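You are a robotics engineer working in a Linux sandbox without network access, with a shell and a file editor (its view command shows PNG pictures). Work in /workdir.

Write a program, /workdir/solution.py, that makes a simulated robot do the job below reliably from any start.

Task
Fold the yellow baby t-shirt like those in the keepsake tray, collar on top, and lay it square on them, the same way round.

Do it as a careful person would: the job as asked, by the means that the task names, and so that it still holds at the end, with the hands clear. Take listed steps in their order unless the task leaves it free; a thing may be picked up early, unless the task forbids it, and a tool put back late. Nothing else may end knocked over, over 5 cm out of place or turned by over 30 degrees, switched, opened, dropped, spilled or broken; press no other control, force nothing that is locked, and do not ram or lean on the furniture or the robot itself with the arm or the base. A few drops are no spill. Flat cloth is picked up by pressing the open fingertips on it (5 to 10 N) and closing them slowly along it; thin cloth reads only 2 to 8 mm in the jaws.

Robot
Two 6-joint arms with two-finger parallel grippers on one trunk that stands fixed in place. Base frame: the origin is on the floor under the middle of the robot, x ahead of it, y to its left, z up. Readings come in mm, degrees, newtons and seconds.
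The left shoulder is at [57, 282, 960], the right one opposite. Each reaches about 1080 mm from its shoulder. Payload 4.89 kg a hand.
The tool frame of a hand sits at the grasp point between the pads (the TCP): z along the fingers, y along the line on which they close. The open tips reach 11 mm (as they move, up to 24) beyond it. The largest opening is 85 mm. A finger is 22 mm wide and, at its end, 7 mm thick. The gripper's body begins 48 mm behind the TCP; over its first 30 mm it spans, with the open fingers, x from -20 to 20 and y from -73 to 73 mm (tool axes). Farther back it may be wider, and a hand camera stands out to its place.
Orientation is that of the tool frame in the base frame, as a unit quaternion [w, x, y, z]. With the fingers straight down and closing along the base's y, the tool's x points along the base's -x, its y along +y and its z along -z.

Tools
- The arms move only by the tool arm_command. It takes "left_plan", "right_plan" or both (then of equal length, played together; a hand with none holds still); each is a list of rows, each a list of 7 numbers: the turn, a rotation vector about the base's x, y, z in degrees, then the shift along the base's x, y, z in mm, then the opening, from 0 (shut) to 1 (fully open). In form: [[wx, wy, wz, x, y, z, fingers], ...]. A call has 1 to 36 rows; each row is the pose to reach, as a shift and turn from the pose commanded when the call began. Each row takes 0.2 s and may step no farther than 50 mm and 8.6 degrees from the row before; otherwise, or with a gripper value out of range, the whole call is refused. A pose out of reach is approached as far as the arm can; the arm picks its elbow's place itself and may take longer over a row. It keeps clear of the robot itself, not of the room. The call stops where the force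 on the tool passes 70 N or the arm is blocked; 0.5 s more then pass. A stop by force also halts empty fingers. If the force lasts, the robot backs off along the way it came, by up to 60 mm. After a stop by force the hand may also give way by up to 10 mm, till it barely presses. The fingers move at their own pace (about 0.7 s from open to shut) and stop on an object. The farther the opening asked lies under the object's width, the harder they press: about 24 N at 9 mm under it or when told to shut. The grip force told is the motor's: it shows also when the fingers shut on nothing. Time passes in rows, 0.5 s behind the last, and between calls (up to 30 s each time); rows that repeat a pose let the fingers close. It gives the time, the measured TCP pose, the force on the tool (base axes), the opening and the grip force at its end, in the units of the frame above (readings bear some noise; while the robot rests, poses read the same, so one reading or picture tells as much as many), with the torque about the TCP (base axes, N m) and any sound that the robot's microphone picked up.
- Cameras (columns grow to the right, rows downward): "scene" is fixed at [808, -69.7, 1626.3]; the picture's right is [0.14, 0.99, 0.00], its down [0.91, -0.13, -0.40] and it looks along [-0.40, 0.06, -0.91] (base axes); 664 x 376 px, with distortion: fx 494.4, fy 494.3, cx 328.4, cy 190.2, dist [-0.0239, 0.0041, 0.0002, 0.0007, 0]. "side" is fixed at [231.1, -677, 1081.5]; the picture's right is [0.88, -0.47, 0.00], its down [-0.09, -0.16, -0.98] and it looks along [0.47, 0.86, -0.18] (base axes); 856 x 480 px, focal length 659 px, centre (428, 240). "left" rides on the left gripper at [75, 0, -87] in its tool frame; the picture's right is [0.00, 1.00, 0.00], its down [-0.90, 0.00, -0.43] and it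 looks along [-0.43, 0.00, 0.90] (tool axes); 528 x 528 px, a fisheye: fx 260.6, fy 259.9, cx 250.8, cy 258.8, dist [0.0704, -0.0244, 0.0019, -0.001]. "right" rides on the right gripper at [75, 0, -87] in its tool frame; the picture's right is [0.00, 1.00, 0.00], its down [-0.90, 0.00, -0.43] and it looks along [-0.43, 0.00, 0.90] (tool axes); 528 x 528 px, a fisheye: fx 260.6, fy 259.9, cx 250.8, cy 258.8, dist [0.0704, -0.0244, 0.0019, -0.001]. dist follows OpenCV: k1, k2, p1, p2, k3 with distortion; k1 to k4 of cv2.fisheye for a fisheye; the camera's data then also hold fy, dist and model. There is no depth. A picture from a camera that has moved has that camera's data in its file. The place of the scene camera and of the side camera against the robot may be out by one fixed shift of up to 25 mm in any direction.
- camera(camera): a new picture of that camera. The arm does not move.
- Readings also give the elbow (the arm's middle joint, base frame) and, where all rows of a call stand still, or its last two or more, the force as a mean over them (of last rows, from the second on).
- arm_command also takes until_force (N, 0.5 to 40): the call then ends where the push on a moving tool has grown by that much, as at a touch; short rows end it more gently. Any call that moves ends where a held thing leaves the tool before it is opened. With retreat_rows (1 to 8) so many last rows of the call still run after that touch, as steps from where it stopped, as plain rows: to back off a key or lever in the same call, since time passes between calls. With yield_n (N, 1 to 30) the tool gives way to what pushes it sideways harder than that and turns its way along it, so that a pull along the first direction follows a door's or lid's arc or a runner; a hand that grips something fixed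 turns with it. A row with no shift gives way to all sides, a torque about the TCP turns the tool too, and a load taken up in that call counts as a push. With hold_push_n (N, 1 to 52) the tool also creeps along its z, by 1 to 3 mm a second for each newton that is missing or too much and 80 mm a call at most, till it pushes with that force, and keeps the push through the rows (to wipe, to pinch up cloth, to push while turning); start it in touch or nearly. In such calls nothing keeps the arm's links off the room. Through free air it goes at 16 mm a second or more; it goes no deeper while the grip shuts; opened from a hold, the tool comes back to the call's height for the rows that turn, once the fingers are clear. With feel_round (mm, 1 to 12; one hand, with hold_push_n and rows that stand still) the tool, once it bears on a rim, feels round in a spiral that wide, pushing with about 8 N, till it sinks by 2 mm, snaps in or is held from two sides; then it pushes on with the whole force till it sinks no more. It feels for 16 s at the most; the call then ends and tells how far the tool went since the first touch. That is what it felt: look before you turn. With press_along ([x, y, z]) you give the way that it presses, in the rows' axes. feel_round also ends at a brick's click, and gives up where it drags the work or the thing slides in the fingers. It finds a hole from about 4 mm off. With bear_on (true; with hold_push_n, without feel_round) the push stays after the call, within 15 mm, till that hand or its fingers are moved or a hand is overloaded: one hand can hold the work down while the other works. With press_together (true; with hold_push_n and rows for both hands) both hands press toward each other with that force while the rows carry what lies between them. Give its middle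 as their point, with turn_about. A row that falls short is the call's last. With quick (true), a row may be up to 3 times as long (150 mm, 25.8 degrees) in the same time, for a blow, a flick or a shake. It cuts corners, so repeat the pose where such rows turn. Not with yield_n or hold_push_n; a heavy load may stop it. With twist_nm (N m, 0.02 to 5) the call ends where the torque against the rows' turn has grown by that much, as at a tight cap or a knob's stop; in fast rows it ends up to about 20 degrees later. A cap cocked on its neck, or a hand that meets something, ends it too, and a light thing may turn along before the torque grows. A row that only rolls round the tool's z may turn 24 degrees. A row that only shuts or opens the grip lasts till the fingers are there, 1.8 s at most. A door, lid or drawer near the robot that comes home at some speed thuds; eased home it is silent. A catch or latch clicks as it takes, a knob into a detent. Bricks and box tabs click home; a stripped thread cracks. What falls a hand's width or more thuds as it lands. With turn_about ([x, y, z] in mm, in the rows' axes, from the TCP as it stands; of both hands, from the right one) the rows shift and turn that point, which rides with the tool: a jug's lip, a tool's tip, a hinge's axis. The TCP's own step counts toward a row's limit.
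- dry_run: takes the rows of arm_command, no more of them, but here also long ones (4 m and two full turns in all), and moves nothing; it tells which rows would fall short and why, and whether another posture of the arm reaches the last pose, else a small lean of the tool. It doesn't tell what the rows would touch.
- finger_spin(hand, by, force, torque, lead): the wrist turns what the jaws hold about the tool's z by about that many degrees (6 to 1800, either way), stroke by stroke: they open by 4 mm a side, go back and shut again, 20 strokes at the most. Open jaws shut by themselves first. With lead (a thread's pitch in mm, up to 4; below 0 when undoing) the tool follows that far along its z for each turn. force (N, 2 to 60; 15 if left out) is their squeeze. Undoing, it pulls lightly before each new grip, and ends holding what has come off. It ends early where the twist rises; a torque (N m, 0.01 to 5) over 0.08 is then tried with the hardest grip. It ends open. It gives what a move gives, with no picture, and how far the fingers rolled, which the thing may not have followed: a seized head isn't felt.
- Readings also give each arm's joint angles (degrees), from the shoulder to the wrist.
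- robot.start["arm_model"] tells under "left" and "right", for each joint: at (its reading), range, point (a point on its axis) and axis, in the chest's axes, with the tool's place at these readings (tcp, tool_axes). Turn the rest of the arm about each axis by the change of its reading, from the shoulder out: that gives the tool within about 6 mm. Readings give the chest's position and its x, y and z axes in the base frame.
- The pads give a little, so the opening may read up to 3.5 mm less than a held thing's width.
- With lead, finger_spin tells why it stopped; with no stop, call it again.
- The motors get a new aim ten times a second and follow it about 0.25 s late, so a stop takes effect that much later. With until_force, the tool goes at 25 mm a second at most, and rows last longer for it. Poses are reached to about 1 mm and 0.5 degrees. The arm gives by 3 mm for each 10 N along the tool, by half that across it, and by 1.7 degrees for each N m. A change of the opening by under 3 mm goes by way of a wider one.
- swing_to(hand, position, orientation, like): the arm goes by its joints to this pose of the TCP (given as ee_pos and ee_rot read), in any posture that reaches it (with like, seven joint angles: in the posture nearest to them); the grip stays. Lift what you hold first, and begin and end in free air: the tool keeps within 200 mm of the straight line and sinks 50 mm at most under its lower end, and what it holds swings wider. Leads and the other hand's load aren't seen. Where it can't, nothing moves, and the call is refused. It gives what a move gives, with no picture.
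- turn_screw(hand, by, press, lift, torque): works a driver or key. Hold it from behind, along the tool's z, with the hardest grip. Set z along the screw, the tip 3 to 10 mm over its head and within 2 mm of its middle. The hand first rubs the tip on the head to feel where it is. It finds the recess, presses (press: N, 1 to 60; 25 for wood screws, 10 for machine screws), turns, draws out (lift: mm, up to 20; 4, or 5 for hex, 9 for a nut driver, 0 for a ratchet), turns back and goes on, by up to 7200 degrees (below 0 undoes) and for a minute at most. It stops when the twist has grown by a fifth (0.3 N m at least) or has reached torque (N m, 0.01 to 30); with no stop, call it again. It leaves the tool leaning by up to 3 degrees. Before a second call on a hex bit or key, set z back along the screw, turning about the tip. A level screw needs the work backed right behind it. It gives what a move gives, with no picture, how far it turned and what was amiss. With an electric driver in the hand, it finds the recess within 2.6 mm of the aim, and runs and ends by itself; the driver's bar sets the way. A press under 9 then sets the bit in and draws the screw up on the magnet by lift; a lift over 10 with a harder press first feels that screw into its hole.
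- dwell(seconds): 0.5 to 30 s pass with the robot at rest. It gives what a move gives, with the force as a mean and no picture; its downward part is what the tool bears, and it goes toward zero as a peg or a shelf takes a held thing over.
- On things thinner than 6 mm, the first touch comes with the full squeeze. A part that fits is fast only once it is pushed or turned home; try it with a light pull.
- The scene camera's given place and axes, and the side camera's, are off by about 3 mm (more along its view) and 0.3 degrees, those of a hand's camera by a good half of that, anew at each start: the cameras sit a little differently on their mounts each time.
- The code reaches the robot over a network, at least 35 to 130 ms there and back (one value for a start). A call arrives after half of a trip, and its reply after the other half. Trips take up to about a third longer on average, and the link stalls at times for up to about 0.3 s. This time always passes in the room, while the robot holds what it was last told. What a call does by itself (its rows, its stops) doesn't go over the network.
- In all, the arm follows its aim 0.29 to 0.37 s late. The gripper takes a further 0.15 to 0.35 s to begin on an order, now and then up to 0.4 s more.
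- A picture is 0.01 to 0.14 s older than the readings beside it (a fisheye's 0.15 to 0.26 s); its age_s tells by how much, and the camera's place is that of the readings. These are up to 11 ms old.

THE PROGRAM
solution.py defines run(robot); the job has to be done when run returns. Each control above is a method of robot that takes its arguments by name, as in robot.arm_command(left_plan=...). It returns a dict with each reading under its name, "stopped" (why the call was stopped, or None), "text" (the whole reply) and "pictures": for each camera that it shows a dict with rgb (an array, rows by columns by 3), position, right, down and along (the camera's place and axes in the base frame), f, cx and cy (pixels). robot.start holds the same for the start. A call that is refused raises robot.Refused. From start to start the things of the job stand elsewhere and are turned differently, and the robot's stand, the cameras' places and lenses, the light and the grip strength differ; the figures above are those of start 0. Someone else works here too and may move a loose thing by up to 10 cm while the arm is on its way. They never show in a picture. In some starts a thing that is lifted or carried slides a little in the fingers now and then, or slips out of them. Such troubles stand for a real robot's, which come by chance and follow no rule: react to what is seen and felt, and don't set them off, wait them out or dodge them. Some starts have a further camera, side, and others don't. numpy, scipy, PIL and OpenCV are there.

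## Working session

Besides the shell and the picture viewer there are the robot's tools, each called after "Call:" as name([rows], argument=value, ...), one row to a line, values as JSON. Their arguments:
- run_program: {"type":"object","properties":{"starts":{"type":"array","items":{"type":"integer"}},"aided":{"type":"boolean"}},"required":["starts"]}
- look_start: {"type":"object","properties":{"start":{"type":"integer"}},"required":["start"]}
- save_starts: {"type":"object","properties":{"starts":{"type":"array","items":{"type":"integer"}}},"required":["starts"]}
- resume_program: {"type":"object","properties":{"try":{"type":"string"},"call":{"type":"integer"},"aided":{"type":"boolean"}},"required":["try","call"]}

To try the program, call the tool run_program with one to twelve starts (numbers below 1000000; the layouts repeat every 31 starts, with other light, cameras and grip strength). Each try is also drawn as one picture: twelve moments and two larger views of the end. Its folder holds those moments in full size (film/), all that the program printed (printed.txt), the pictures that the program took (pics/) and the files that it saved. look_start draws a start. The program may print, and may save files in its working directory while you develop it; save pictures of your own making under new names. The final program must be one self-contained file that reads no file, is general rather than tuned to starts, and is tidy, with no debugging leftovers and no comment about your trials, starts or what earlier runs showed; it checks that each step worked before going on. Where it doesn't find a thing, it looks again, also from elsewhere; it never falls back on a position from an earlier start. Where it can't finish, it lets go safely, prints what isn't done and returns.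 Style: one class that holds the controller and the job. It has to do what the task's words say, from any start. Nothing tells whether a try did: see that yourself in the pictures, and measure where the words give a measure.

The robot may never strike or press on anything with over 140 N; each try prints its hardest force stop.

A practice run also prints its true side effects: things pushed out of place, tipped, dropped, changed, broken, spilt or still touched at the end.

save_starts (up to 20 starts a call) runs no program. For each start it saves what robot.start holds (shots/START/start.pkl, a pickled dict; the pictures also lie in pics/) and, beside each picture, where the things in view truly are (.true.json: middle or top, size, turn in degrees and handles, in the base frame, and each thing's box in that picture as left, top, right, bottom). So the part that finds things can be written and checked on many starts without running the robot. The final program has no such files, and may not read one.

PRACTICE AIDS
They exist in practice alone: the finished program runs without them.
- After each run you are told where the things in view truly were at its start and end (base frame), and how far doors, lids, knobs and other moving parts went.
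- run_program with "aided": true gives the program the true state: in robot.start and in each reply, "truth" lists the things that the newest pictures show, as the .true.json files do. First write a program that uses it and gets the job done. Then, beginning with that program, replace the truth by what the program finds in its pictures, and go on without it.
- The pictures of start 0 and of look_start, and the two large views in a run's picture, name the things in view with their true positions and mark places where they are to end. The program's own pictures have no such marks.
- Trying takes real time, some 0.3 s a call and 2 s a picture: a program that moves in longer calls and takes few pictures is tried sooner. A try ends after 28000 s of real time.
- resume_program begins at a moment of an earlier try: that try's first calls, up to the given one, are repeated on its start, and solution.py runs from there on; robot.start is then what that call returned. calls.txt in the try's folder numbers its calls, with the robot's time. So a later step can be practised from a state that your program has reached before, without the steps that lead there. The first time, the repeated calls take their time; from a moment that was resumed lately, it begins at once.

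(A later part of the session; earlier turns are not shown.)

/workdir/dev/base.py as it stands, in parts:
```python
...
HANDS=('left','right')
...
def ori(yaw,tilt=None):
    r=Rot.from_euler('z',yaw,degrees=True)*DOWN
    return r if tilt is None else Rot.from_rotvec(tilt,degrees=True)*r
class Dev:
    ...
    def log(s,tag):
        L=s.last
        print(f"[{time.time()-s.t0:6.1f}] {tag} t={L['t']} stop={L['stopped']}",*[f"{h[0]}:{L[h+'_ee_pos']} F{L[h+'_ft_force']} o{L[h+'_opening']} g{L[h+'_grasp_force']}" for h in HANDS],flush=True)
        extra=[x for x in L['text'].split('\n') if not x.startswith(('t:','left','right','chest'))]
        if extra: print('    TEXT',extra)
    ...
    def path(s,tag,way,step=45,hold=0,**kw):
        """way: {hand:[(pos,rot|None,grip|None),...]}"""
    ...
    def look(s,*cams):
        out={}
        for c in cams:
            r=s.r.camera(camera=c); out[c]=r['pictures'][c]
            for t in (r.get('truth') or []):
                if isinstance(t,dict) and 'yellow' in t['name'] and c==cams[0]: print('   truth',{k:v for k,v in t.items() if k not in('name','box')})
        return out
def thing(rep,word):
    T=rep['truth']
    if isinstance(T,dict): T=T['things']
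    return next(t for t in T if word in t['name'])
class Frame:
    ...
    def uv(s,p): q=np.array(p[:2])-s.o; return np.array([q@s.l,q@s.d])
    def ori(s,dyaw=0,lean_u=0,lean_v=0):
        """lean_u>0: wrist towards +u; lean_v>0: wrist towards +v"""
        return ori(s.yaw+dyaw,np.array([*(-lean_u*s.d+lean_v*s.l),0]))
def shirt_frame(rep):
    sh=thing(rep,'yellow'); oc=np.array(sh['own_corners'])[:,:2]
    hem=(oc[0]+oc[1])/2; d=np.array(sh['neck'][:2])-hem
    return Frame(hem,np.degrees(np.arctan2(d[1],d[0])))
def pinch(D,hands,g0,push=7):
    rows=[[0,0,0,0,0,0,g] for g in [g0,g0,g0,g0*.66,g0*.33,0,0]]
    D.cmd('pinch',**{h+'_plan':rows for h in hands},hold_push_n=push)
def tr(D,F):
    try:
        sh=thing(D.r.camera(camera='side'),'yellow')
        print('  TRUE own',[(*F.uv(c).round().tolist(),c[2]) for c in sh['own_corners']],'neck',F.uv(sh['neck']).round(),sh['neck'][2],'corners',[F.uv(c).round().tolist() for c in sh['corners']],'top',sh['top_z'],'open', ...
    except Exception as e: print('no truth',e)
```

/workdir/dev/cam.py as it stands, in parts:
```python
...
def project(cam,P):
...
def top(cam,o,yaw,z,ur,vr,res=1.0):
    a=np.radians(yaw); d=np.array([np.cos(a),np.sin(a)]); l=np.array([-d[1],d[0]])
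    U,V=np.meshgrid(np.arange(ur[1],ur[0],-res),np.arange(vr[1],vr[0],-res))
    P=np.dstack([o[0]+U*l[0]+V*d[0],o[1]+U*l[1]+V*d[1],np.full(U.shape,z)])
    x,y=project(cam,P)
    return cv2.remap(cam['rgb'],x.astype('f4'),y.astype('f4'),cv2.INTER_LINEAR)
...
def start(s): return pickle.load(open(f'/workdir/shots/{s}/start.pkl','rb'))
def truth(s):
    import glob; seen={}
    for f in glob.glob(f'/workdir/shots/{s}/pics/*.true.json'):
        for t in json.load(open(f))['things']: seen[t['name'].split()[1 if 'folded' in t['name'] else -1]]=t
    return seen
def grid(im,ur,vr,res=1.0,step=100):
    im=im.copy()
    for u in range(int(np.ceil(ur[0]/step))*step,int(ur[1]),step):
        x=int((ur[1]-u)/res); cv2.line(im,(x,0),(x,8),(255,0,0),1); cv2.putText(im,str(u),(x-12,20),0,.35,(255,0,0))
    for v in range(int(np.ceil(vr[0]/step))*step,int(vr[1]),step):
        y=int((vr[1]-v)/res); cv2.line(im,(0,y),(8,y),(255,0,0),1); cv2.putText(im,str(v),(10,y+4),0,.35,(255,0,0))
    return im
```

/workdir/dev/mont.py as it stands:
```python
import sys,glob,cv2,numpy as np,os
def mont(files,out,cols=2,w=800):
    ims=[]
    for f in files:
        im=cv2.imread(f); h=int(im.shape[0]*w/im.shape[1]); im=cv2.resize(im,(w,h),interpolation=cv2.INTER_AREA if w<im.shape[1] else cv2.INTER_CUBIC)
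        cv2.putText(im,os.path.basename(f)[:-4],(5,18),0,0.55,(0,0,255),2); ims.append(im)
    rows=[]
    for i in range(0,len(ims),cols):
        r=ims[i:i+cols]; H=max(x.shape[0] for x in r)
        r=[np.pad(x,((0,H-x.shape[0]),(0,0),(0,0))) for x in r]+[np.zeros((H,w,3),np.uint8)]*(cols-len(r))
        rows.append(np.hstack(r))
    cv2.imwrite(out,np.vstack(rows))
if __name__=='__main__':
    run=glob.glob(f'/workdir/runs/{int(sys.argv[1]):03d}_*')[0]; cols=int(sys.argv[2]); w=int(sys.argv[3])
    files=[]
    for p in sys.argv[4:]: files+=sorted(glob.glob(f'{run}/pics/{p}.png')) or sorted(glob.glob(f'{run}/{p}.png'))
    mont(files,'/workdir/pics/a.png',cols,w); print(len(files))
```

```bash
cd /workdir; head -c 3500 runs/010_start0/printed.txt
```

```text
[   3.5] a t=4.5 stop=None l:[647.4, -105.6, 1000.1] F[0.2, -1.3, -0.1] o0.0 g19.4 r:[884.1, -273.7, 1003.2] F[-0.4, 0.1, 0.3] o0.0 g19.2
z1010 uu58 tilt12 -> right hand would fall short: row 1 (row 1: joint 3 at its end (1 is at the shoulder); short by 60.0 mm and 3.0 degrees; no clear posture reaches the last pose from here; it does with the tool turned by [3.0, -15.0, -2.0] degrees about the base axes) ['right hand would fall short', 'truth'] None
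z1010 uu58 tilt18 -> right hand would fall short: row 1 (row 1: joint 3 at its end (1 is at the shoulder); short by 100.0 mm and 8.0 degrees; no clear posture reaches the last pose from here; it does with the tool turned by [24.0, -16.0, -9.0] degrees about the base axes) ['right hand would fall short', 'truth'] None
z1010 uu50 tilt18 -> right hand would fall short: row 1 (row 1: joint 3 at its end (1 is at the shoulder); short by 105.0 mm and 8.0 degrees; no clear posture reaches the last pose from here; it does with the tool turned by [24.0, -16.0, -9.0] degrees about the base axes) ['right hand would fall short', 'truth'] None
z975 uu58 tilt12 -> every row is in reach ['every row is in reach', 'truth'] None
z975 uu58 tilt18 -> right hand would fall short: row 1 (row 1: joint 3 at its end (1 is at the shoulder); short by 82.0 mm and 6.0 degrees; no clear posture reaches the last pose from here; it does with the tool turned by [24.0, -16.0, -9.0] degrees about the base axes) ['right hand would fall short', 'truth'] None
z975 uu50 tilt18 -> right hand would fall short: row 1 (row 1: joint 3 at its end (1 is at the shoulder); short by 64.0 mm and 5.0 degrees; no clear posture reaches the last pose from here; it does with the tool turned by [2.0, -14.0, -3.0] degrees about the base axes) ['right hand would fall short', 'truth'] None
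[   5.8] uu70 t=6.0 stop=None l:[715.9, -149.1, 973.1] F[0.2, -0.7, -1.0] o0.0 g19.1 r:[829.7, -231.7, 973.3] F[-0.6, 0.1, -0.2] o0.0 g19.2
[array([69.6,  1.1]), array([-70.9,  -3.7])] [[31.9, 49.0, 0.0, 48.3, 109.3, 89.5, -2.0], [1.9, 50.1, 0.0, 40.6, 80.9, 83.2, -144.7]]
[   7.2] uu58 t=7.0 stop=None l:[725.4, -157.8, 976.0] F[0.0, 0.1, 0.5] o0.0 g19.5 r:[821.7, -221.2, 975.7] F[0.2, 0.3, -0.3] o0.0 g19.8
[array([56.9, -0.8]), array([-58.4,   0.5])] [[32.1, 51.3, 0.0, 43.8, 107.2, 89.4, -1.8], [2.5, 48.7, 0.0, 42.9, 82.0, 82.6, -144.2]]
[   8.0] uu50 t=7.9 stop=None l:[731.0, -161.3, 975.3] F[0.4, 0.4, 0.3] o0.0 g19.6 r:[814.8, -216.7, 975.0] F[-0.4, -0.6, -0.2] o0.0 g19.7
[array([50.3, -0.5]), array([-50.1,   0.4])] [[32.2, 52.8, 0.0, 41.0, 105.8, 89.9, -1.8], [3.0, 47.7, 0.0, 44.8, 82.9, 83.0, -143.6]]
[   8.7] uu42 t=8.8 stop=None l:[738.8, -165.5, 974.6] F[0.0, -0.4, -0.6] o0.0 g19.6 r:[807.1, -212.6, 975.1] F[0.3, -0.2, -0.4] o0.0 g18.9
[array([41.5,  0.4]), array([-41.5,  -0.5])] [[32.0, 54.8, 0.0, 37.3, 103.8, 89.2, -1.9], [3.3, 46.5, 0.0, 47.1, 84.0, 82.9, -143.3]]
[   9.6] uu34 t=9.9 stop=None l:[744.4, -170.3, 975.2] F[-0.5, 0.3, -0.3] o0.0 g19.5 r:[801.2, -208.1, 974.8] F[0.1, 0.1, 0.0] o0.0 g19.8
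[array([34.2, -0.5]), array([-34.1,  -0.1])] [[32.2, 56.3, 0.0, 34.4, 102.8, 89.9, -1.8], [3.5, 45.8, 0.0, 48.2, 84.1, 82.3, -143.2]]
[  10.5] v40 t=11.0 stop=None l:[747.9, -121.6, 976.1] F[0.1, -0.2, -0.2] o0.0 g19.2 r:[843.5, -186.7, 975.4] F[0.4, 0.9, 0.2] o0.0 g19.7
[array([58.5, 41.8]), array([-57.2,  41.3])] [[29.1, 50.0, 0.0, 46.2, 108.5, 88.8, -4.7], [4.9, 55.5, 0.0, 30.5, 76.5, 82.7, -141.7]]
[  11.5] v80 t=12.3 stop=None l:[771.0, -91.0, 975.8] F[
```

```bash
cd /workdir; cat > dev/seg.py <<'EOF'
def yellow_mask(im):
    f=cv2.GaussianBlur(im.astype('f4'),(0,0),1.2)+4
    b=np.log(f[...,1]/f[...,2]); lit=f.max(2)>45
    b=np.where(lit,b,0).astype('f4')
    sm=cv2.blur(b,(31,31)); hi=sm.max(); 
    y,x=np.unravel_index(sm.argmax(),sm.shape)
    m=(b>hi-0.35).astype('u1'); n,lab=cv2.connectedComponents(m); m=lab==lab[y,x]
    ring=(cv2.dilate(m.astype('u1'),np.ones((41,41)))>0)&~(cv2.dilate(m.astype('u1'),np.ones((15,15)))>0)&lit
    th=(np.median(b[m])+np.percentile(b[ring],70))/2
    m=cv2.morphologyEx((b>th).astype('u1'),cv2.MORPH_OPEN,np.ones((5,5))); n,lab=cv2.connectedComponents(m); m=(lab==lab[y,x]).astype('u1')
    cs,_=cv2.findContours(m,cv2.RETR_EXTERNAL,cv2.CHAIN_APPROX_NONE); m[:]=0; cv2.drawContours(m,cs,-1,1,-1)
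    return m
def measure(D,G,z,vc,tag,h='right'):
    cam=D.r.camera(camera=h)['pictures'][h]; ur,vr=(-250,250),(vc-230,vc+230)
    im=top(cam,G.o,G.yaw,z,ur,vr); m=yellow_mask(im)
    ys=np.where(m.any(1))[0]; out=[]
    for y in np.linspace(ys[-1]-12,ys[0]+30,7).astype(int):
        xs=np.where(m[y])[0]; out.append(f'v{vr[1]-y}:{ur[1]-xs[0]}/{ur[1]-xs[-1]}={xs[-1]-xs[0]}')
    print('  MEAS',tag,'v',vr[1]-ys[-1],vr[1]-ys[0],*out,flush=True)
    o=grid(im,ur,vr,1,50); cv2.drawContours(o,cv2.findContours(m,cv2.RETR_EXTERNAL,cv2.CHAIN_APPROX_NONE)[0],-1,(255,0,0),1)
    cv2.imwrite(f'top_{tag}.png',o[:,:,::-1])
    Y,X=np.nonzero(m); return m,ur[1]-X,vr[1]-Y
EOF
cat > dev/e7.py <<'EOF'
def under(D,F,side,us,g0=0.35,vs=(305,30),lean=(0,30),extra=0,inward=120):
    V=dict(zip(HANDS,vs)); LN=dict(zip(HANDS,lean)); U=dict(zip(HANDS,us))
    W=lambda pts:{h:[(F(side*(U[h]+du),V[h],z-ln*LN[h]*0.1),F.ori(0,side*ln*LN[h]),g) for du,z,ln,g in pts] for h in HANDS}
    D.path('over',W([(0,830,0,g0),(0,767,0,g0)]))
    pinch(D,HANDS,g0)
    D.path('fold',W([(-10,790,0,0),(-inward*.45,855,0,0),(-inward,900,.3,0),(-inward+20,880,.7,0),(-inward+65,825,1,0),(-inward+100,790,1,0),(extra,775,1,0)]),step=22)
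    D.path('open',W([(extra,775,1,0.25),(extra,775,1,0.25),(extra+25,830,1,0.25),(extra+15,900,0,g0)]))
    tr(D,F)
def view(D,F,vc,z,tag):
    D.path('view',{'left':[(F(330,200,980),F.ori(-45),None)],'right':[(F(0,vc+75,1030),F.ori(0),None)]})
    return measure(D,F,z,vc,tag)
def half(D,F,T,zs,vm=176,uu=58,g0=0.4,tilt=7,push=7):
    S={'left':1,'right':-1}
    W=lambda G,pts:{h:[(G(S[h]*uu,v,z),G.ori(-90*S[h],S[h]*tilt,ln),g) for v,z,ln,g in pts] for h in HANDS}
    D.path('over',{h:[(F(S[h]*(uu+60),vm,900),F.ori(-90*S[h],S[h]*tilt),g0)] for h in HANDS})
    D.path('over',W(F,[(vm,830,0,g0),(vm,772,0,g0)]))
    pinch(D,HANDS,g0,push)
    D.path('lift',W(F,[(vm,965,0,0)]),step=30)
    tr(D,F); D.look('left','right')
    D.path('lay',W(T,[(80,zs+215,0,0),(80,zs+191,0,0),(0,zs+106,-15,0),(-60,zs+51,-30,0),(-85,zs+34,-35,0)]),step=20)
    D.path('open',W(T,[(-85,zs+34,-35,.25),(-85,zs+34,-35,.25),(-125,zs+91,-35,.25),(-125,zs+166,0,.25)]))
    tr(D,T)
VAR={0:dict(us=(70,80),g0=.65,uu=55,push=9),31:dict(us=(64,82),g0=.4,uu=58,push=7),62:dict(us=(74,76),g0=.65,uu=45,push=9)}
def run(robot):
    D=Dev(robot); F=shirt_frame(robot.start); v=dict(VAR[int(os.getcwd().split('start')[-1])]); print(v); us=v.pop('us')
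    under(D,F,1,us,extra=60,inward=80)
    sh=thing(robot.camera(camera='side' if 'side' in robot.start['pictures'] else 'scene'),'yellow'); du=F.uv(sh['own_corners'][1])[0]+135
    F=Frame(F(du,0,0),F.yaw)
    under(D,F,-1,us,extra=-5)
    m,u,vv=view(D,F,175,750,'strip')
    k=abs(vv-176)<20; F=Frame(F(u[k].mean(),vv.min(),0),F.yaw); T=Frame(F(0,176,0),F.yaw)
    half(D,F,T,740,**v)
    view(D,T,0,757,'end')
EOF
cat dev/base.py dev/cam.py dev/seg.py dev/e7.py > solution.py; sed -i "s/sh=thing(D.r.camera(camera='side'),'yellow')/sh=thing(D.r.camera(camera='side' if 'side' in D.r.start['pictures'] else 'right'),'yellow')/" dev/base.py solution.py
```

```text
(no output)
```

Call:
run_program(starts=[0,31,62], aided=true)

```text
start 0: the program ran to its end; ended at 59 s after 25 calls; force stops 0; side effects: none; picture: runs/011_start0/film.png
truly, at the start (base frame, mm): yellow baby t-shirt middle [641.0, 64.0, 742.0], its own corners (two of the hem, then the upper outer ends) [[418.0, 24.0, 742.0], [614.0, -161.0, 744.0], [853.0, -15.0, 743.0], [549.0, 271.0, 743.0]], the middle of its top edge [751.0, 181.0, 742.0], 100% lying open; folded cream baby top middle [877.0, -264.0, 774.0], turned -34.0 degrees; folded blue baby top middle [876.0, -254.0, 754.0], turned -36.0 degrees; cream keepsake tray middle [877.0, -259.0, 752.0], turned -35.0 degrees
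truly, at the end (base frame, mm): yellow baby t-shirt middle [589.0, 87.0, 754.0], its own corners (two of the hem, then the upper outer ends) [[616.0, 170.0, 751.0], [673.0, 82.0, 751.0], [636.0, 119.0, 748.0], [606.0, 123.0, 749.0]], the middle of its top edge [634.0, 161.0, 743.0], 32% lying open
r:[552.6, -64.1, 768.7] F[-0.7, 1.4, 1.2] o3.2 g23.9
[ 251.1] open t=33.1 stop=None l:[744.6, 134.7, 898.3] F[0.3, 0.4, 1.3] o30.0 g0.1 r:[563.7, -72.5, 900.1] F[-0.4, -0.9, 0.7] o30.2 g0.0
  TRUE own [(34.0, 4.0, 742.0), (-56.0, 19.0, 742.0), (13.0, 280.0, 745.0), (-18.0, 255.0, 741.0)] neck [ 11. 346.] 742.0 corners [[79.0, 6.0], [-78.0, 15.0], [-81.0, 336.0], [85.0, 332.0]] top 763.0 open 0.57
[ 255.3] view t=36.2 stop=None l:[376.1, 343.9, 981.8] F[0.0, -0.3, 0.3] o30.0 g0.0 r:[648.4, 151.5, 1030.6] F[0.3, 0.1, -0.3] o30.2 g0.0
  MEAS strip v 7 353 v19:78/-79=157 v70:78/-79=157 v121:78/-79=157 v171:79/-78=157 v222:79/-78=157 v273:82/-80=162 v323:83/-79=162
[ 259.6] over t=40.2 stop=None l:[515.2, 177.4, 901.0] F[0.3, -0.3, -0.1] o55.3 g0.1 r:[686.1, 22.5, 897.9] F[0.8, 0.0, -0.2] o55.1 g0.1
[ 264.4] over t=41.9 stop=None l:[563.1, 139.8, 769.0] F[-0.4, 0.5, -0.5] o55.3 g0.2 r:[642.3, 61.1, 775.4] F[-0.2, -0.4, -0.4] o55.1 g0.0
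[ 297.1] pinch t=45.8 stop=None l:[564.2, 139.3, 769.0] F[0.2, -0.3, 9.2] o7.7 g15.7 r:[642.1, 62.3, 768.6] F[-1.6, -1.7, 10.3] o7.3 g17.0
[ 313.8] lift t=48.0 stop=None l:[563.4, 137.7, 962.9] F[-0.6, 0.0, -0.3] o7.7 g15.6 r:[644.2, 65.2, 959.1] F[0.1, 0.3, 0.4] o6.9 g16.3
  TRUE own [(38.0, 177.0, 784.0), (-59.0, 172.0, 795.0), (-15.0, 181.0, 822.0), (4.0, 175.0, 847.0)] neck [ 23. 208.] 803.0 corners [[-80.0, 147.0], [-85.0, 216.0], [92.0, 229.0], [74.0, 156.0]] top 962.0 open 0.13
   truth {'centre': [606.0, 105.0, 879.0], 'corners': [[630.0, 24.0, 801.0], [693.0, 72.0, 815.0], [574.0, 204.0, 831.0], [539.0, 143.0, 798.0]], 'top_z': 962.0, 'own_corners': [[581.0, 134.0, 785.0], [642.0, 56.0, 795.0], [617.0, 95.0, 822.0], [600.0, 105.0, 847.0]], 'lies_open': 0.13, 'neck': [610.0, 142.0, 803.0]}
[ 369.1] lay t=52.8 stop=None l:[503.6, 79.2, 772.8] F[0.8, 0.0, 1.4] o7.2 g15.6 r:[583.1, -1.4, 776.2] F[0.3, -0.6, -0.5] o6.9 g16.2
[ 381.7] open t=55.4 stop=None l:[477.1, 47.7, 904.8] F[0.4, -0.2, -0.4] o21.3 g0.1 r:[556.2, -26.1, 904.5] F[0.0, -0.5, 0.7] o21.8 g0.1
  TRUE own [(37.0, 59.0, 751.0), (-64.0, 34.0, 751.0), (-12.0, 36.0, 748.0), (12.0, 18.0, 749.0)] neck [18. 65.] 743.0 corners [[80.0, -90.0], [-73.0, -96.0], [-95.0, 53.0], [99.0, 49.0]] top 776.0 open 0.32
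[ 385.8] view t=58.5 stop=None l:[498.7, 469.8, 980.0] F[0.4, 1.2, -0.4] o21.3 g0.1 r:[653.5, 155.6, 1027.5] F[0.1, -0.5, 0.3] o21.8 g0.1
  MEAS end v -100 74 v-88:83/-76=159 v-66:83/-78=161 v-44:87/-82=169 v-22:91/-86=177 v0:93/-89=182 v22:94/-96=190 v44:96/-94=190

start 31: the program ran to its end; ended at 59 s after 25 calls; force stops 0; side effects: none; picture: runs/011_start31/film.png
truly, at the start (base frame, mm): yellow baby t-shirt middle [641.0, 64.0, 742.0], its own corners (two of the hem, then the upper outer ends) [[418.0, 24.0, 742.0], [614.0, -161.0, 744.0], [853.0, -15.0, 743.0], [549.0, 271.0, 743.0]], the middle of its top edge [751.0, 181.0, 742.0], 100% lying open; folded cream baby top middle [877.0, -264.0, 774.0], turned -34.0 degrees; folded blue baby top middle [876.0, -254.0, 754.0], turned -36.0 degrees; cream keepsake tray middle [877.0, -259.0, 752.0], turned -35.0 degrees
truly, at the end (base frame, mm): yellow baby t-shirt middle [585.0, 97.0, 758.0], its own corners (two of the hem, then the upper outer ends) [[565.0, 182.0, 753.0], [650.0, 87.0, 750.0], [621.0, 130.0, 757.0], [612.0, 100.0, 752.0]], the middle of its top edge [635.0, 165.0, 742.0], 28% lying open
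 g28.5 r:[551.5, -60.2, 769.0] F[0.1, -0.1, 0.4] o3.1 g28.5
[ 265.1] open t=29.5 stop=None l:[739.3, 142.8, 901.6] F[0.4, 0.1, -1.0] o29.6 g0.0 r:[564.9, -73.3, 899.4] F[0.1, 0.2, 0.4] o30.5 g0.1
  TRUE own [(42.0, 2.0, 742.0), (-40.0, 14.0, 741.0), (21.0, 278.0, 745.0), (-27.0, 251.0, 741.0)] neck [ 14. 344.] 742.0 corners [[82.0, 7.0], [-79.0, 15.0], [-65.0, 338.0], [77.0, 338.0]] top 765.0 open 0.54
[ 269.2] view t=32.4 stop=None l:[377.8, 339.4, 974.7] F[-0.4, 0.3, -0.3] o29.6 g0.1 r:[645.5, 150.1, 1030.8] F[-0.3, -0.2, -0.8] o30.5 g0.1
  MEAS strip v 6 352 v18:78/-78=156 v69:78/-75=153 v120:77/-74=151 v170:76/-73=149 v221:75/-71=146 v272:77/-70=147 v322:77/-67=144
[ 273.7] over t=36.2 stop=None l:[508.6, 184.6, 903.4] F[-0.4, 0.5, -0.3] o33.5 g0.0 r:[683.6, 25.0, 899.6] F[0.2, -0.2, 0.0] o33.2 g0.0
[ 278.9] over t=37.9 stop=None l:[555.1, 144.9, 772.6] F[-0.4, 0.4, -0.1] o33.5 g0.0 r:[643.9, 65.1, 771.5] F[0.4, 1.1, 0.2] o33.4 g0.0
[ 365.1] pinch t=45.6 stop=None l:[556.8, 144.1, 768.7] F[1.6, 1.2, 6.9] o4.1 g28.8 r:[643.8, 65.8, 769.7] F[-0.5, -0.9, 6.6] o6.0 g14.1
[ 407.6] lift t=47.7 stop=None l:[555.8, 142.6, 961.7] F[-0.1, -0.5, -1.0] o4.1 g28.9 r:[642.8, 62.1, 961.9] F[-1.0, -1.3, -0.8] o4.5 g29.1
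  TRUE own [(72.0, 150.0, 773.0), (-50.0, 162.0, 775.0), (4.0, 189.0, 832.0), (-12.0, 163.0, 844.0)] neck [ 24. 200.] 791.0 corners [[-67.0, 131.0], [-61.0, 210.0], [80.0, 228.0], [90.0, 120.0]] top 952.0 open 0.15
   truth {'centre': [595.0, 105.0, 869.0], 'corners': [[618.0, 27.0, 783.0], [669.0, 88.0, 795.0], [580.0, 198.0, 811.0], [499.0, 129.0, 789.0]], 'top_z': 952.0, 'own_corners': [[533.0, 140.0, 773.0], [628.0, 61.0, 774.0], [606.0, 116.0, 832.0], [600.0, 87.0, 844.0]], 'lies_open': 0.15, 'neck': [600.0, 139.0, 792.0]}
[ 494.3] lay t=52.7 stop=None l:[497.8, 80.5, 774.2] F[1.2, 0.8, 0.4] o3.8 g28.4 r:[581.7, 3.6, 775.0] F[1.4, 0.0, 0.6] o4.3 g28.6
[ 506.1] open t=55.3 stop=None l:[471.6, 53.9, 905.5] F[0.3, 0.1, -0.2] o20.8 g0.0 r:[554.9, -29.8, 904.3] F[0.6, -0.5, 0.1] o21.0 g0.1
  TRUE own [(79.0, 34.0, 753.0), (-48.0, 23.0, 750.0), (2.0, 34.0, 757.0), (-12.0, 6.0, 752.0)] neck [16. 70.] 742.0 corners [[72.0, -81.0], [-74.0, -72.0], [-69.0, 66.0], [91.0, 65.0]] top 781.0 open 0.28
[ 509.2] view t=58.5 stop=None l:[497.0, 474.0, 980.7] F[0.5, -0.3, 0.5] o20.8 g0.0 r:[651.3, 161.2, 1033.3] F[0.0, 0.4, 0.1] o21.0 g0.1
  MEAS end v -89 80 v-77:74/-56=130 v-55:76/-75=151 v-34:80/-76=156 v-13:84/-77=161 v8:91/-75=166 v29:91/-74=165 v50:90/-73=163

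start 62: the program ran to its end; ended at 56 s after 25 calls; force stops 0; side effects: none; picture: runs/011_start62/film.png
truly, at the start (base frame, mm): yellow baby t-shirt middle [641.0, 64.0, 742.0], its own corners (two of the hem, then the upper outer ends) [[418.0, 24.0, 742.0], [614.0, -161.0, 744.0], [853.0, -15.0, 743.0], [549.0, 271.0, 743.0]], the middle of its top edge [751.0, 181.0, 742.0], 100% lying open; folded cream baby top middle [877.0, -264.0, 774.0], turned -34.0 degrees; folded blue baby top middle [876.0, -254.0, 754.0], turned -36.0 degrees; cream keepsake tray middle [877.0, -259.0, 752.0], turned -35.0 degrees
truly, at the end (base frame, mm): yellow baby t-shirt middle [577.0, 86.0, 755.0], its own corners (two of the hem, then the upper outer ends) [[601.0, 157.0, 745.0], [659.0, 89.0, 749.0], [618.0, 121.0, 747.0], [588.0, 109.0, 751.0]], the middle of its top edge [631.0, 158.0, 742.0], 31% lying open
.5 g13.8 r:[544.4, -55.8, 769.0] F[0.8, 0.1, 0.4] o3.4 g35.5
[ 226.2] open t=30.8 stop=None l:[741.8, 136.2, 898.4] F[0.2, 0.2, 0.3] o30.1 g0.1 r:[553.7, -61.2, 900.5] F[0.2, 0.1, -0.1] o29.4 g0.1
  TRUE own [(22.0, 4.0, 742.0), (-40.0, 14.0, 741.0), (15.0, 285.0, 745.0), (-21.0, 259.0, 741.0)] neck [ 16. 339.] 742.0 corners [[72.0, 2.0], [-81.0, 14.0], [-75.0, 332.0], [86.0, 327.0]] top 762.0 open 0.54
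[ 230.0] view t=33.6 stop=None l:[371.2, 345.4, 978.5] F[0.0, 0.7, -0.6] o30.1 g0.0 r:[643.1, 153.5, 1029.8] F[0.3, 0.3, -0.2] o29.4 g0.1
  MEAS strip v -4 347 v8:73/-78=151 v60:73/-75=148 v111:76/-73=149 v163:80/-72=152 v214:81/-73=154 v266:86/-75=161 v317:88/-76=164
[ 234.5] over t=37.5 stop=None l:[508.0, 174.1, 901.3] F[0.5, -0.1, -1.2] o55.3 g0.0 r:[664.6, 28.6, 898.8] F[-0.1, 0.8, -0.2] o55.7 g0.0
[ 238.2] over t=39.3 stop=None l:[555.9, 129.6, 771.4] F[0.3, -0.2, 0.0] o55.3 g0.0 r:[619.6, 72.0, 773.4] F[-0.3, 0.6, -0.3] o55.7 g0.1
[ 268.8] pinch t=43.2 stop=None l:[556.9, 129.0, 768.9] F[-0.4, 1.4, 9.5] o7.2 g30.6 r:[619.3, 72.2, 768.7] F[-0.8, -1.7, 9.9] o6.4 g23.5
[ 288.5] lift t=45.3 stop=None l:[555.0, 131.5, 960.4] F[0.8, -0.2, 0.2] o7.2 g30.2 r:[618.1, 70.7, 961.2] F[-0.2, 0.3, -1.1] o6.4 g23.0
  TRUE own [(24.0, 169.0, 790.0), (-52.0, 169.0, 797.0), (-4.0, 188.0, 826.0), (5.0, 164.0, 836.0)] neck [ 12. 212.] 795.0 corners [[-71.0, 137.0], [-82.0, 215.0], [86.0, 218.0], [61.0, 145.0]] top 961.0 open 0.13
   truth {'centre': [590.0, 103.0, 877.0], 'corners': [[610.0, 24.0, 804.0], [674.0, 72.0, 810.0], [553.0, 190.0, 809.0], [520.0, 120.0, 793.0]], 'top_z': 961.0, 'own_corners': [[564.0, 111.0, 790.0], [620.0, 60.0, 797.0], [599.0, 107.0, 826.0], [575.0, 97.0, 836.0]], 'lies_open': 0.13, 'neck': [605.0, 136.0, 796.0]}
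[ 337.9] lay t=50.2 stop=None l:[496.0, 70.7, 775.0] F[1.1, -0.3, 1.9] o6.2 g28.8 r:[561.8, 6.7, 773.2] F[-2.0, 1.7, 1.8] o6.4 g23.0
[ 351.4] open t=52.8 stop=None l:[467.6, 40.4, 905.6] F[0.4, -0.2, 0.4] o21.4 g0.0 r:[533.9, -20.1, 905.4] F[0.3, 0.0, 0.0] o21.3 g0.1
  TRUE own [(28.0, 50.0, 745.0), (-61.0, 41.0, 749.0), (-9.0, 36.0, 747.0), (5.0, 7.0, 751.0)] neck [ 7. 72.] 742.0 corners [[74.0, -89.0], [-76.0, -93.0], [-94.0, 57.0], [92.0, 62.0]] top 778.0 open 0.31
[ 355.0] view t=56.1 stop=None l:[484.6, 472.3, 979.7] F[0.1, 1.0, -0.1] o21.4 g0.1 r:[639.4, 155.7, 1028.5] F[0.9, -0.5, -0.9] o21.3 g0.1
  MEAS end v -102 76 v-90:80/-80=160 v-67:81/-79=160 v-44:82/-84=166 v-22:84/-86=170 v1:85/-92=177 v24:86/-95=181 v46:89/-95=184
```

```bash
cd /workdir; for r in runs/01[123]_*; do echo $r; grep 'MEAS\|TRUE\|pinch\|{.us\|TEXT\|Error' $r/printed.txt | cut -c1-220; tail -2 $r/printed.txt | cut -c1-20; done; python3 -c "
import sys,glob; sys.path.insert(0,'dev')
from mont import mont
mont(sorted(glob.glob('runs/01[123]_*/top_strip.png'))+sorted(glob.glob('runs/01[123]_*/top_end.png')),'pics/a.png',3,500)"
```

```text
runs/011_start0
{'us': (70, 80), 'g0': 0.65, 'uu': 55, 'push': 9}
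[  38.0] pinch t=7.7 stop=None l:[674.3, 202.3, 766.2] F[0.7, -0.6, 5.4] o3.6 g23.9 r:[479.8, 7.3, 766.2] F[-0.5, 0.8, 7.8] o3.4 g23.0
  TRUE own [(94.0, 0.0, 742.0), (-82.0, 16.0, 745.0), (-138.0, 291.0, 743.0), (38.0, 255.0, 741.0)] neck [ 76. 346.] 742.0 corners [[133.0, 3.0], [-82.0, 16.0], [-138.0, 291.0], [123.0, 355.0]] top 759.0 open 0.8
[ 209.1] pinch t=25.4 stop=None l:[737.4, 141.7, 766.5] F[-1.7, 0.7, 8.3] o7.7 g2.5 r:[556.1, -64.7, 766.6] F[-1.1, -0.4, 6.7] o6.4 g2.5
  TRUE own [(34.0, 4.0, 742.0), (-56.0, 19.0, 742.0), (13.0, 280.0, 745.0), (-18.0, 255.0, 741.0)] neck [ 11. 346.] 742.0 corners [[79.0, 6.0], [-78.0, 15.0], [-81.0, 336.0], [85.0, 332.0]] top 763.0 open 0.57
  MEAS strip v 7 353 v19:78/-79=157 v70:78/-79=157 v121:78/-79=157 v171:79/-78=157 v222:79/-78=157 v273:82/-80=162 v323:83/-79=162
[ 297.1] pinch t=45.8 stop=None l:[564.2, 139.3, 769.0] F[0.2, -0.3, 9.2] o7.7 g15.7 r:[642.1, 62.3, 768.6] F[-1.6, -1.7, 10.3] o7.3 g17.0
  TRUE own [(38.0, 177.0, 784.0), (-59.0, 172.0, 795.0), (-15.0, 181.0, 822.0), (4.0, 175.0, 847.0)] neck [ 23. 208.] 803.0 corners [[-80.0, 147.0], [-85.0, 216.0], [92.0, 229.0], [74.0, 156.0]] top 962.0 open 0.13
  TRUE own [(37.0, 59.0, 751.0), (-64.0, 34.0, 751.0), (-12.0, 36.0, 748.0), (12.0, 18.0, 749.0)] neck [18. 65.] 743.0 corners [[80.0, -90.0], [-73.0, -96.0], [-95.0, 53.0], [99.0, 49.0]] top 776.0 open 0.32
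  MEAS end v -100 74 v-88:83/-76=159 v-66:83/-78=161 v-44:87/-82=169 v-22:91/-86=177 v0:93/-89=182 v22:94/-96=190 v44:96/-94=190
[ 385.8] view t=58.5
  MEAS end v -100 74
runs/011_start31
{'us': (64, 82), 'g0': 0.4, 'uu': 58, 'push': 7}
[  54.9] pinch t=8.7 stop=None l:[678.0, 198.0, 766.4] F[-1.6, -0.6, 8.0] o3.8 g18.2 r:[476.3, 7.8, 766.2] F[-0.8, 1.2, 7.4] o3.5 g29.0
  TRUE own [(97.0, -2.0, 742.0), (-79.0, 14.0, 745.0), (-138.0, 288.0, 743.0), (32.0, 253.0, 741.0)] neck [ 74. 346.] 742.0 corners [[137.0, 4.0], [-79.0, 14.0], [-138.0, 288.0], [119.0, 353.0]] top 759.0 open 0.79
[ 188.7] pinch t=21.9 stop=None l:[731.9, 145.8, 766.2] F[-0.2, 0.0, 7.9] o3.6 g28.7 r:[556.7, -62.6, 766.5] F[1.1, 1.4, 6.4] o3.6 g28.3
  TRUE own [(42.0, 2.0, 742.0), (-40.0, 14.0, 741.0), (21.0, 278.0, 745.0), (-27.0, 251.0, 741.0)] neck [ 14. 344.] 742.0 corners [[82.0, 7.0], [-79.0, 15.0], [-65.0, 338.0], [77.0, 338.0]] top 765.0 open 0.54
  MEAS strip v 6 352 v18:78/-78=156 v69:78/-75=153 v120:77/-74=151 v170:76/-73=149 v221:75/-71=146 v272:77/-70=147 v322:77/-67=144
[ 365.1] pinch t=45.6 stop=None l:[556.8, 144.1, 768.7] F[1.6, 1.2, 6.9] o4.1 g28.8 r:[643.8, 65.8, 769.7] F[-0.5, -0.9, 6.6] o6.0 g14.1
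  TRUE own [(72.0, 150.0, 773.0), (-50.0, 162.0, 775.0), (4.0, 189.0, 832.0), (-12.0, 163.0, 844.0)] neck [ 24. 200.] 791.0 corners [[-67.0, 131.0], [-61.0, 210.0], [80.0, 228.0], [90.0, 120.0]] top 952.0 open 0.15
  TRUE own [(79.0, 34.0, 753.0), (-48.0, 23.0, 750.0), (2.0, 34.0, 757.0), (-12.0, 6.0, 752.0)] neck [16. 70.] 742.0 corners [[72.0, -81.0], [-74.0, -72.0], [-69.0, 66.0], [91.0, 65.0]] top 781.0 open 0.28
  MEAS end v -89 80 v-77:74/-56=130 v-55:76/-75=151 v-34:80/-76=156 v-13:84/-77=161 v8:91/-75=166 v29:91/-74=165 v50:90/-73=163
[ 509.2] view t=58.5
  MEAS end v -89 80 
runs/011_start62
{'us': (74, 76), 'g0': 0.65, 'uu': 45, 'push': 9}
[  27.7] pinch t=5.5 stop=None l:[673.0, 203.7, 766.4] F[-0.7, -1.3, 6.6] o3.1 g35.8 r:[483.0, 7.0, 766.5] F[0.4, -0.4, 6.2] o3.1 g35.8
  TRUE own [(82.0, 4.0, 742.0), (-74.0, 12.0, 745.0), (-133.0, 285.0, 743.0), (46.0, 261.0, 741.0)] neck [ 79. 342.] 742.0 corners [[133.0, 2.0], [-74.0, 12.0], [-133.0, 285.0], [145.0, 332.0]] top 759.0 open 0.78
[ 182.7] pinch t=23.0 stop=None l:[736.0, 144.1, 766.3] F[-1.2, 0.7, 7.3] o3.5 g13.2 r:[548.2, -55.8, 766.4] F[-0.1, -0.4, 6.8] o3.4 g35.6
  TRUE own [(22.0, 4.0, 742.0), (-40.0, 14.0, 741.0), (15.0, 285.0, 745.0), (-21.0, 259.0, 741.0)] neck [ 16. 339.] 742.0 corners [[72.0, 2.0], [-81.0, 14.0], [-75.0, 332.0], [86.0, 327.0]] top 762.0 open 0.54
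  MEAS strip v -4 347 v8:73/-78=151 v60:73/-75=148 v111:76/-73=149 v163:80/-72=152 v214:81/-73=154 v266:86/-75=161 v317:88/-76=164
[ 268.8] pinch t=43.2 stop=None l:[556.9, 129.0, 768.9] F[-0.4, 1.4, 9.5] o7.2 g30.6 r:[619.3, 72.2, 768.7] F[-0.8, -1.7, 9.9] o6.4 g23.5
  TRUE own [(24.0, 169.0, 790.0), (-52.0, 169.0, 797.0), (-4.0, 188.0, 826.0), (5.0, 164.0, 836.0)] neck [ 12. 212.] 795.0 corners [[-71.0, 137.0], [-82.0, 215.0], [86.0, 218.0], [61.0, 145.0]] top 961.0 open 0.13
  TRUE own [(28.0, 50.0, 745.0), (-61.0, 41.0, 749.0), (-9.0, 36.0, 747.0), (5.0, 7.0, 751.0)] neck [ 7. 72.] 742.0 corners [[74.0, -89.0], [-76.0, -93.0], [-94.0, 57.0], [92.0, 62.0]] top 778.0 open 0.31
  MEAS end v -102 76 v-90:80/-80=160 v-67:81/-79=160 v-44:82/-84=166 v-22:84/-86=170 v1:85/-92=177 v24:86/-95=181 v46:89/-95=184
[ 355.0] view t=56.1
  MEAS end v -102 76
```

View /workdir/pics/a.png

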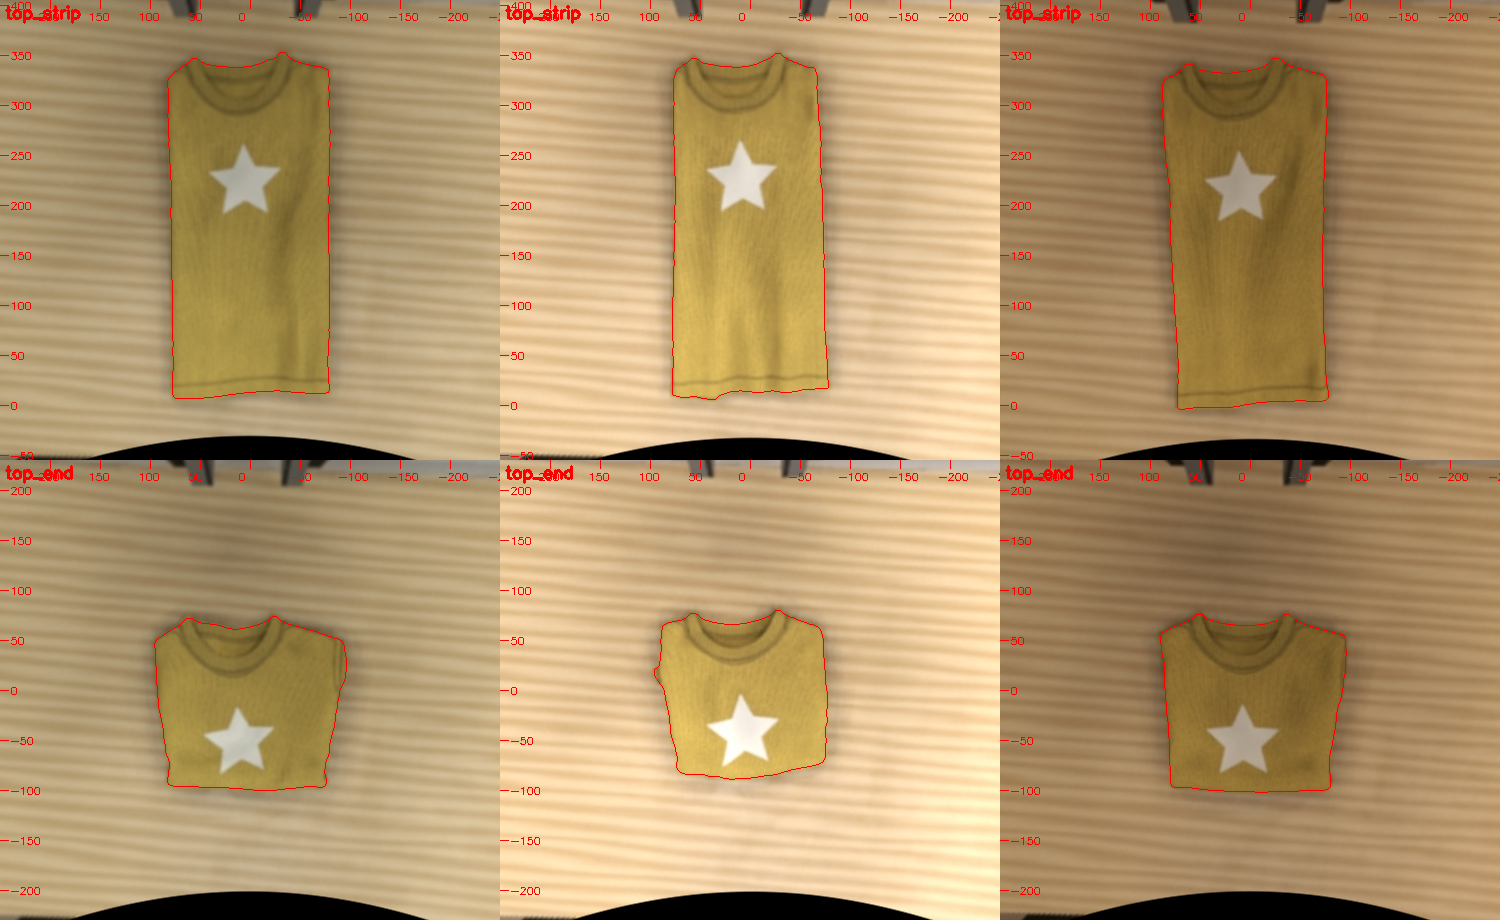

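```bash
cd /workdir; cat > dev/p1.py <<'EOF'
import numpy as np, cv2, time
from cam import project,start,truth
def cloth_pixels(pic):
    f=cv2.GaussianBlur(pic['rgb'].astype('f4'),(0,0),0.8)+4
    lit=f.max(2)>42
    tint=np.where(lit,np.log(f[...,1]/f[...,2]),0).astype('f4')
    smooth=cv2.blur(tint,(15,15)); peak=np.percentile(smooth,99.7)
    core=cv2.morphologyEx((tint>peak-0.3).astype('u1'),cv2.MORPH_OPEN,np.ones((5,5)))
    ring=(cv2.dilate(core,np.ones((25,25)))>cv2.dilate(core,np.ones((9,9))))&lit
    if core.sum()<200 or not ring.any(): return np.zeros_like(tint),lit,0,0
    c,w=np.median(tint[core>0]),np.percentile(tint[ring],75)
    soft=np.clip((tint-w)/(c-w),0,1)
    keep=cv2.dilate(cv2.morphologyEx((soft>.5).astype('u1'),cv2.MORPH_OPEN,np.ones((5,5))),np.ones((5,5)))
    return soft*keep,lit,c,w
def sample(pic,img,P):
    x,y=project(pic,P); return cv2.remap(img.astype('f4'),x.astype('f4'),y.astype('f4'),cv2.INTER_LINEAR)
if __name__=='__main__':
  tiles=[]
  for s in range(31):
    d=start(s); pics=[d['pictures'][c] for c in('left','right','scene')]
    t0=time.time()
    M=[cloth_pixels(p) for p in pics]
    X,Y=np.meshgrid(np.arange(100,1200,8.),np.arange(-900,900,8.),indexing='ij')
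    best=[]
    for z in range(550,960,10):
        P=np.dstack([X,Y,np.full(X.shape,z)])
        c=np.array([sample(p,m[0],P) for p,m in zip(pics,M)]); k=np.array([sample(p,m[1],P) for p,m in zip(pics,M)])>.99
        both=either=0
        for i,j in((0,1),(0,2),(1,2)):
            kk=k[i]&k[j]; both+=np.minimum(c[i],c[j])[kk].sum(); either+=np.maximum(c[i],c[j])[kk].sum()
        best.append((both/(either+20),z))
    iou,z=max(best); P=np.dstack([X,Y,np.full(X.shape,z)])
    m=np.max([sample(p,m[0],P) for p,m in zip(pics,M)],0)>.5
    T=truth(s)['t-shirt']
    print(s,z,round(iou,2),np.round([X[m].mean()-T['centre'][0],Y[m].mean()-T['centre'][1]]),m.sum()*64,[(round(float(a[2]),2),round(float(a[3]),2)) for a in M],round(time.time()-t0,1))
EOF
cd dev; python3 p1.py
```

```text
0 740 0.88 [-11.  -3.] 107584 [(0.69, 0.3), (0.67, 0.3), (0.75, 0.35)] 0.3
1 740 0.84 [ 4. -7.] 110144 [(0.68, 0.27), (0.67, 0.3), (0.66, 0.28)] 0.3
2 750 0.78 [ 3. -7.] 111872 [(0.67, 0.28), (0.65, 0.28), (0.71, 0.33)] 0.3
3 740 0.91 [-3. -7.] 105984 [(0.71, 0.31), (0.71, 0.33), (0.73, 0.34)] 0.3
4 740 0.87 [-5.  3.] 110400 [(0.68, 0.29), (0.67, 0.29), (0.69, 0.31)] 0.3
5 740 0.88 [-12.  -7.] 110528 [(0.7, 0.31), (0.66, 0.28), (0.72, 0.32)] 0.3
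6 750 0.87 [-16.  -2.] 103808 [(0.73, 0.33), (0.72, 0.34), (0.74, 0.34)] 0.4
7 740 0.83 [ 4. -5.] 110528 [(0.61, 0.22), (0.58, 0.22), (0.67, 0.28)] 0.3
8 740 0.91 [-8.  1.] 106176 [(0.63, 0.25), (0.65, 0.28), (0.65, 0.27)] 0.4
9 740 0.88 [-6. -3.] 106560 [(0.69, 0.29), (0.63, 0.26), (0.67, 0.29)] 0.4
10 740 0.89 [ 3. -4.] 108224 [(0.72, 0.32), (0.74, 0.36), (0.73, 0.35)] 0.3
11 740 0.91 [-9. -6.] 106944 [(0.64, 0.24), (0.62, 0.27), (0.59, 0.2)] 0.4
12 730 0.9 [-3. -6.] 109952 [(0.73, 0.33), (0.73, 0.35), (0.73, 0.33)] 0.4
13 740 0.87 [-4. -7.] 106624 [(0.72, 0.32), (0.74, 0.36), (0.78, 0.36)] 0.4
14 740 0.91 [-4. -1.] 108288 [(0.59, 0.19), (0.6, 0.22), (0.59, 0.2)] 0.3
15 740 0.87 [-6. -3.] 109056 [(0.64, 0.25), (0.67, 0.3), (0.65, 0.25)] 0.3
16 750 0.88 [-5.  2.] 106624 [(0.68, 0.29), (0.7, 0.32), (0.68, 0.3)] 0.3
17 740 0.91 [-4. -4.] 108672 [(0.66, 0.27), (0.64, 0.27), (0.68, 0.31)] 0.3
18 740 0.91 [-3. -3.] 107328 [(0.74, 0.34), (0.73, 0.34), (0.76, 0.35)] 0.3
19 740 0.91 [-6.  3.] 108352 [(0.73, 0.34), (0.74, 0.36), (0.72, 0.33)] 0.3
20 750 0.87 [-11.   4.] 100544 [(0.63, 0.25), (0.65, 0.28), (0.64, 0.25)] 0.3
21 740 0.89 [-15.  -1.] 103872 [(0.69, 0.31), (0.72, 0.33), (0.69, 0.28)] 0.3
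22 740 0.88 [-6. -3.] 106304 [(0.68, 0.28), (0.65, 0.3), (0.68, 0.27)] 0.4
23 740 0.86 [-4.  6.] 110208 [(0.72, 0.33), (0.73, 0.36), (0.75, 0.35)] 0.4
24 740 0.92 [-1. -8.] 107648 [(0.61, 0.22), (0.63, 0.26), (0.62, 0.23)] 0.3
25 750 0.87 [-8. -6.] 103680 [(0.67, 0.27), (0.67, 0.3), (0.77, 0.39)] 0.3
26 740 0.89 [-4. -5.] 105472 [(0.66, 0.27), (0.69, 0.32), (0.67, 0.27)] 0.3
27 740 0.9 [-0. -1.] 107904 [(0.7, 0.3), (0.72, 0.34), (0.69, 0.31)] 0.3
28 740 0.94 [-3. -4.] 104960 [(0.75, 0.35), (0.75, 0.37), (0.73, 0.32)] 0.4
29 740 0.84 [ 1. -6.] 107904 [(0.67, 0.27), (0.69, 0.31), (0.68, 0.29)] 0.3
30 750 0.87 [-11.   2.] 106496 [(0.69, 0.3), (0.67, 0.3), (0.66, 0.27)] 0.3
```

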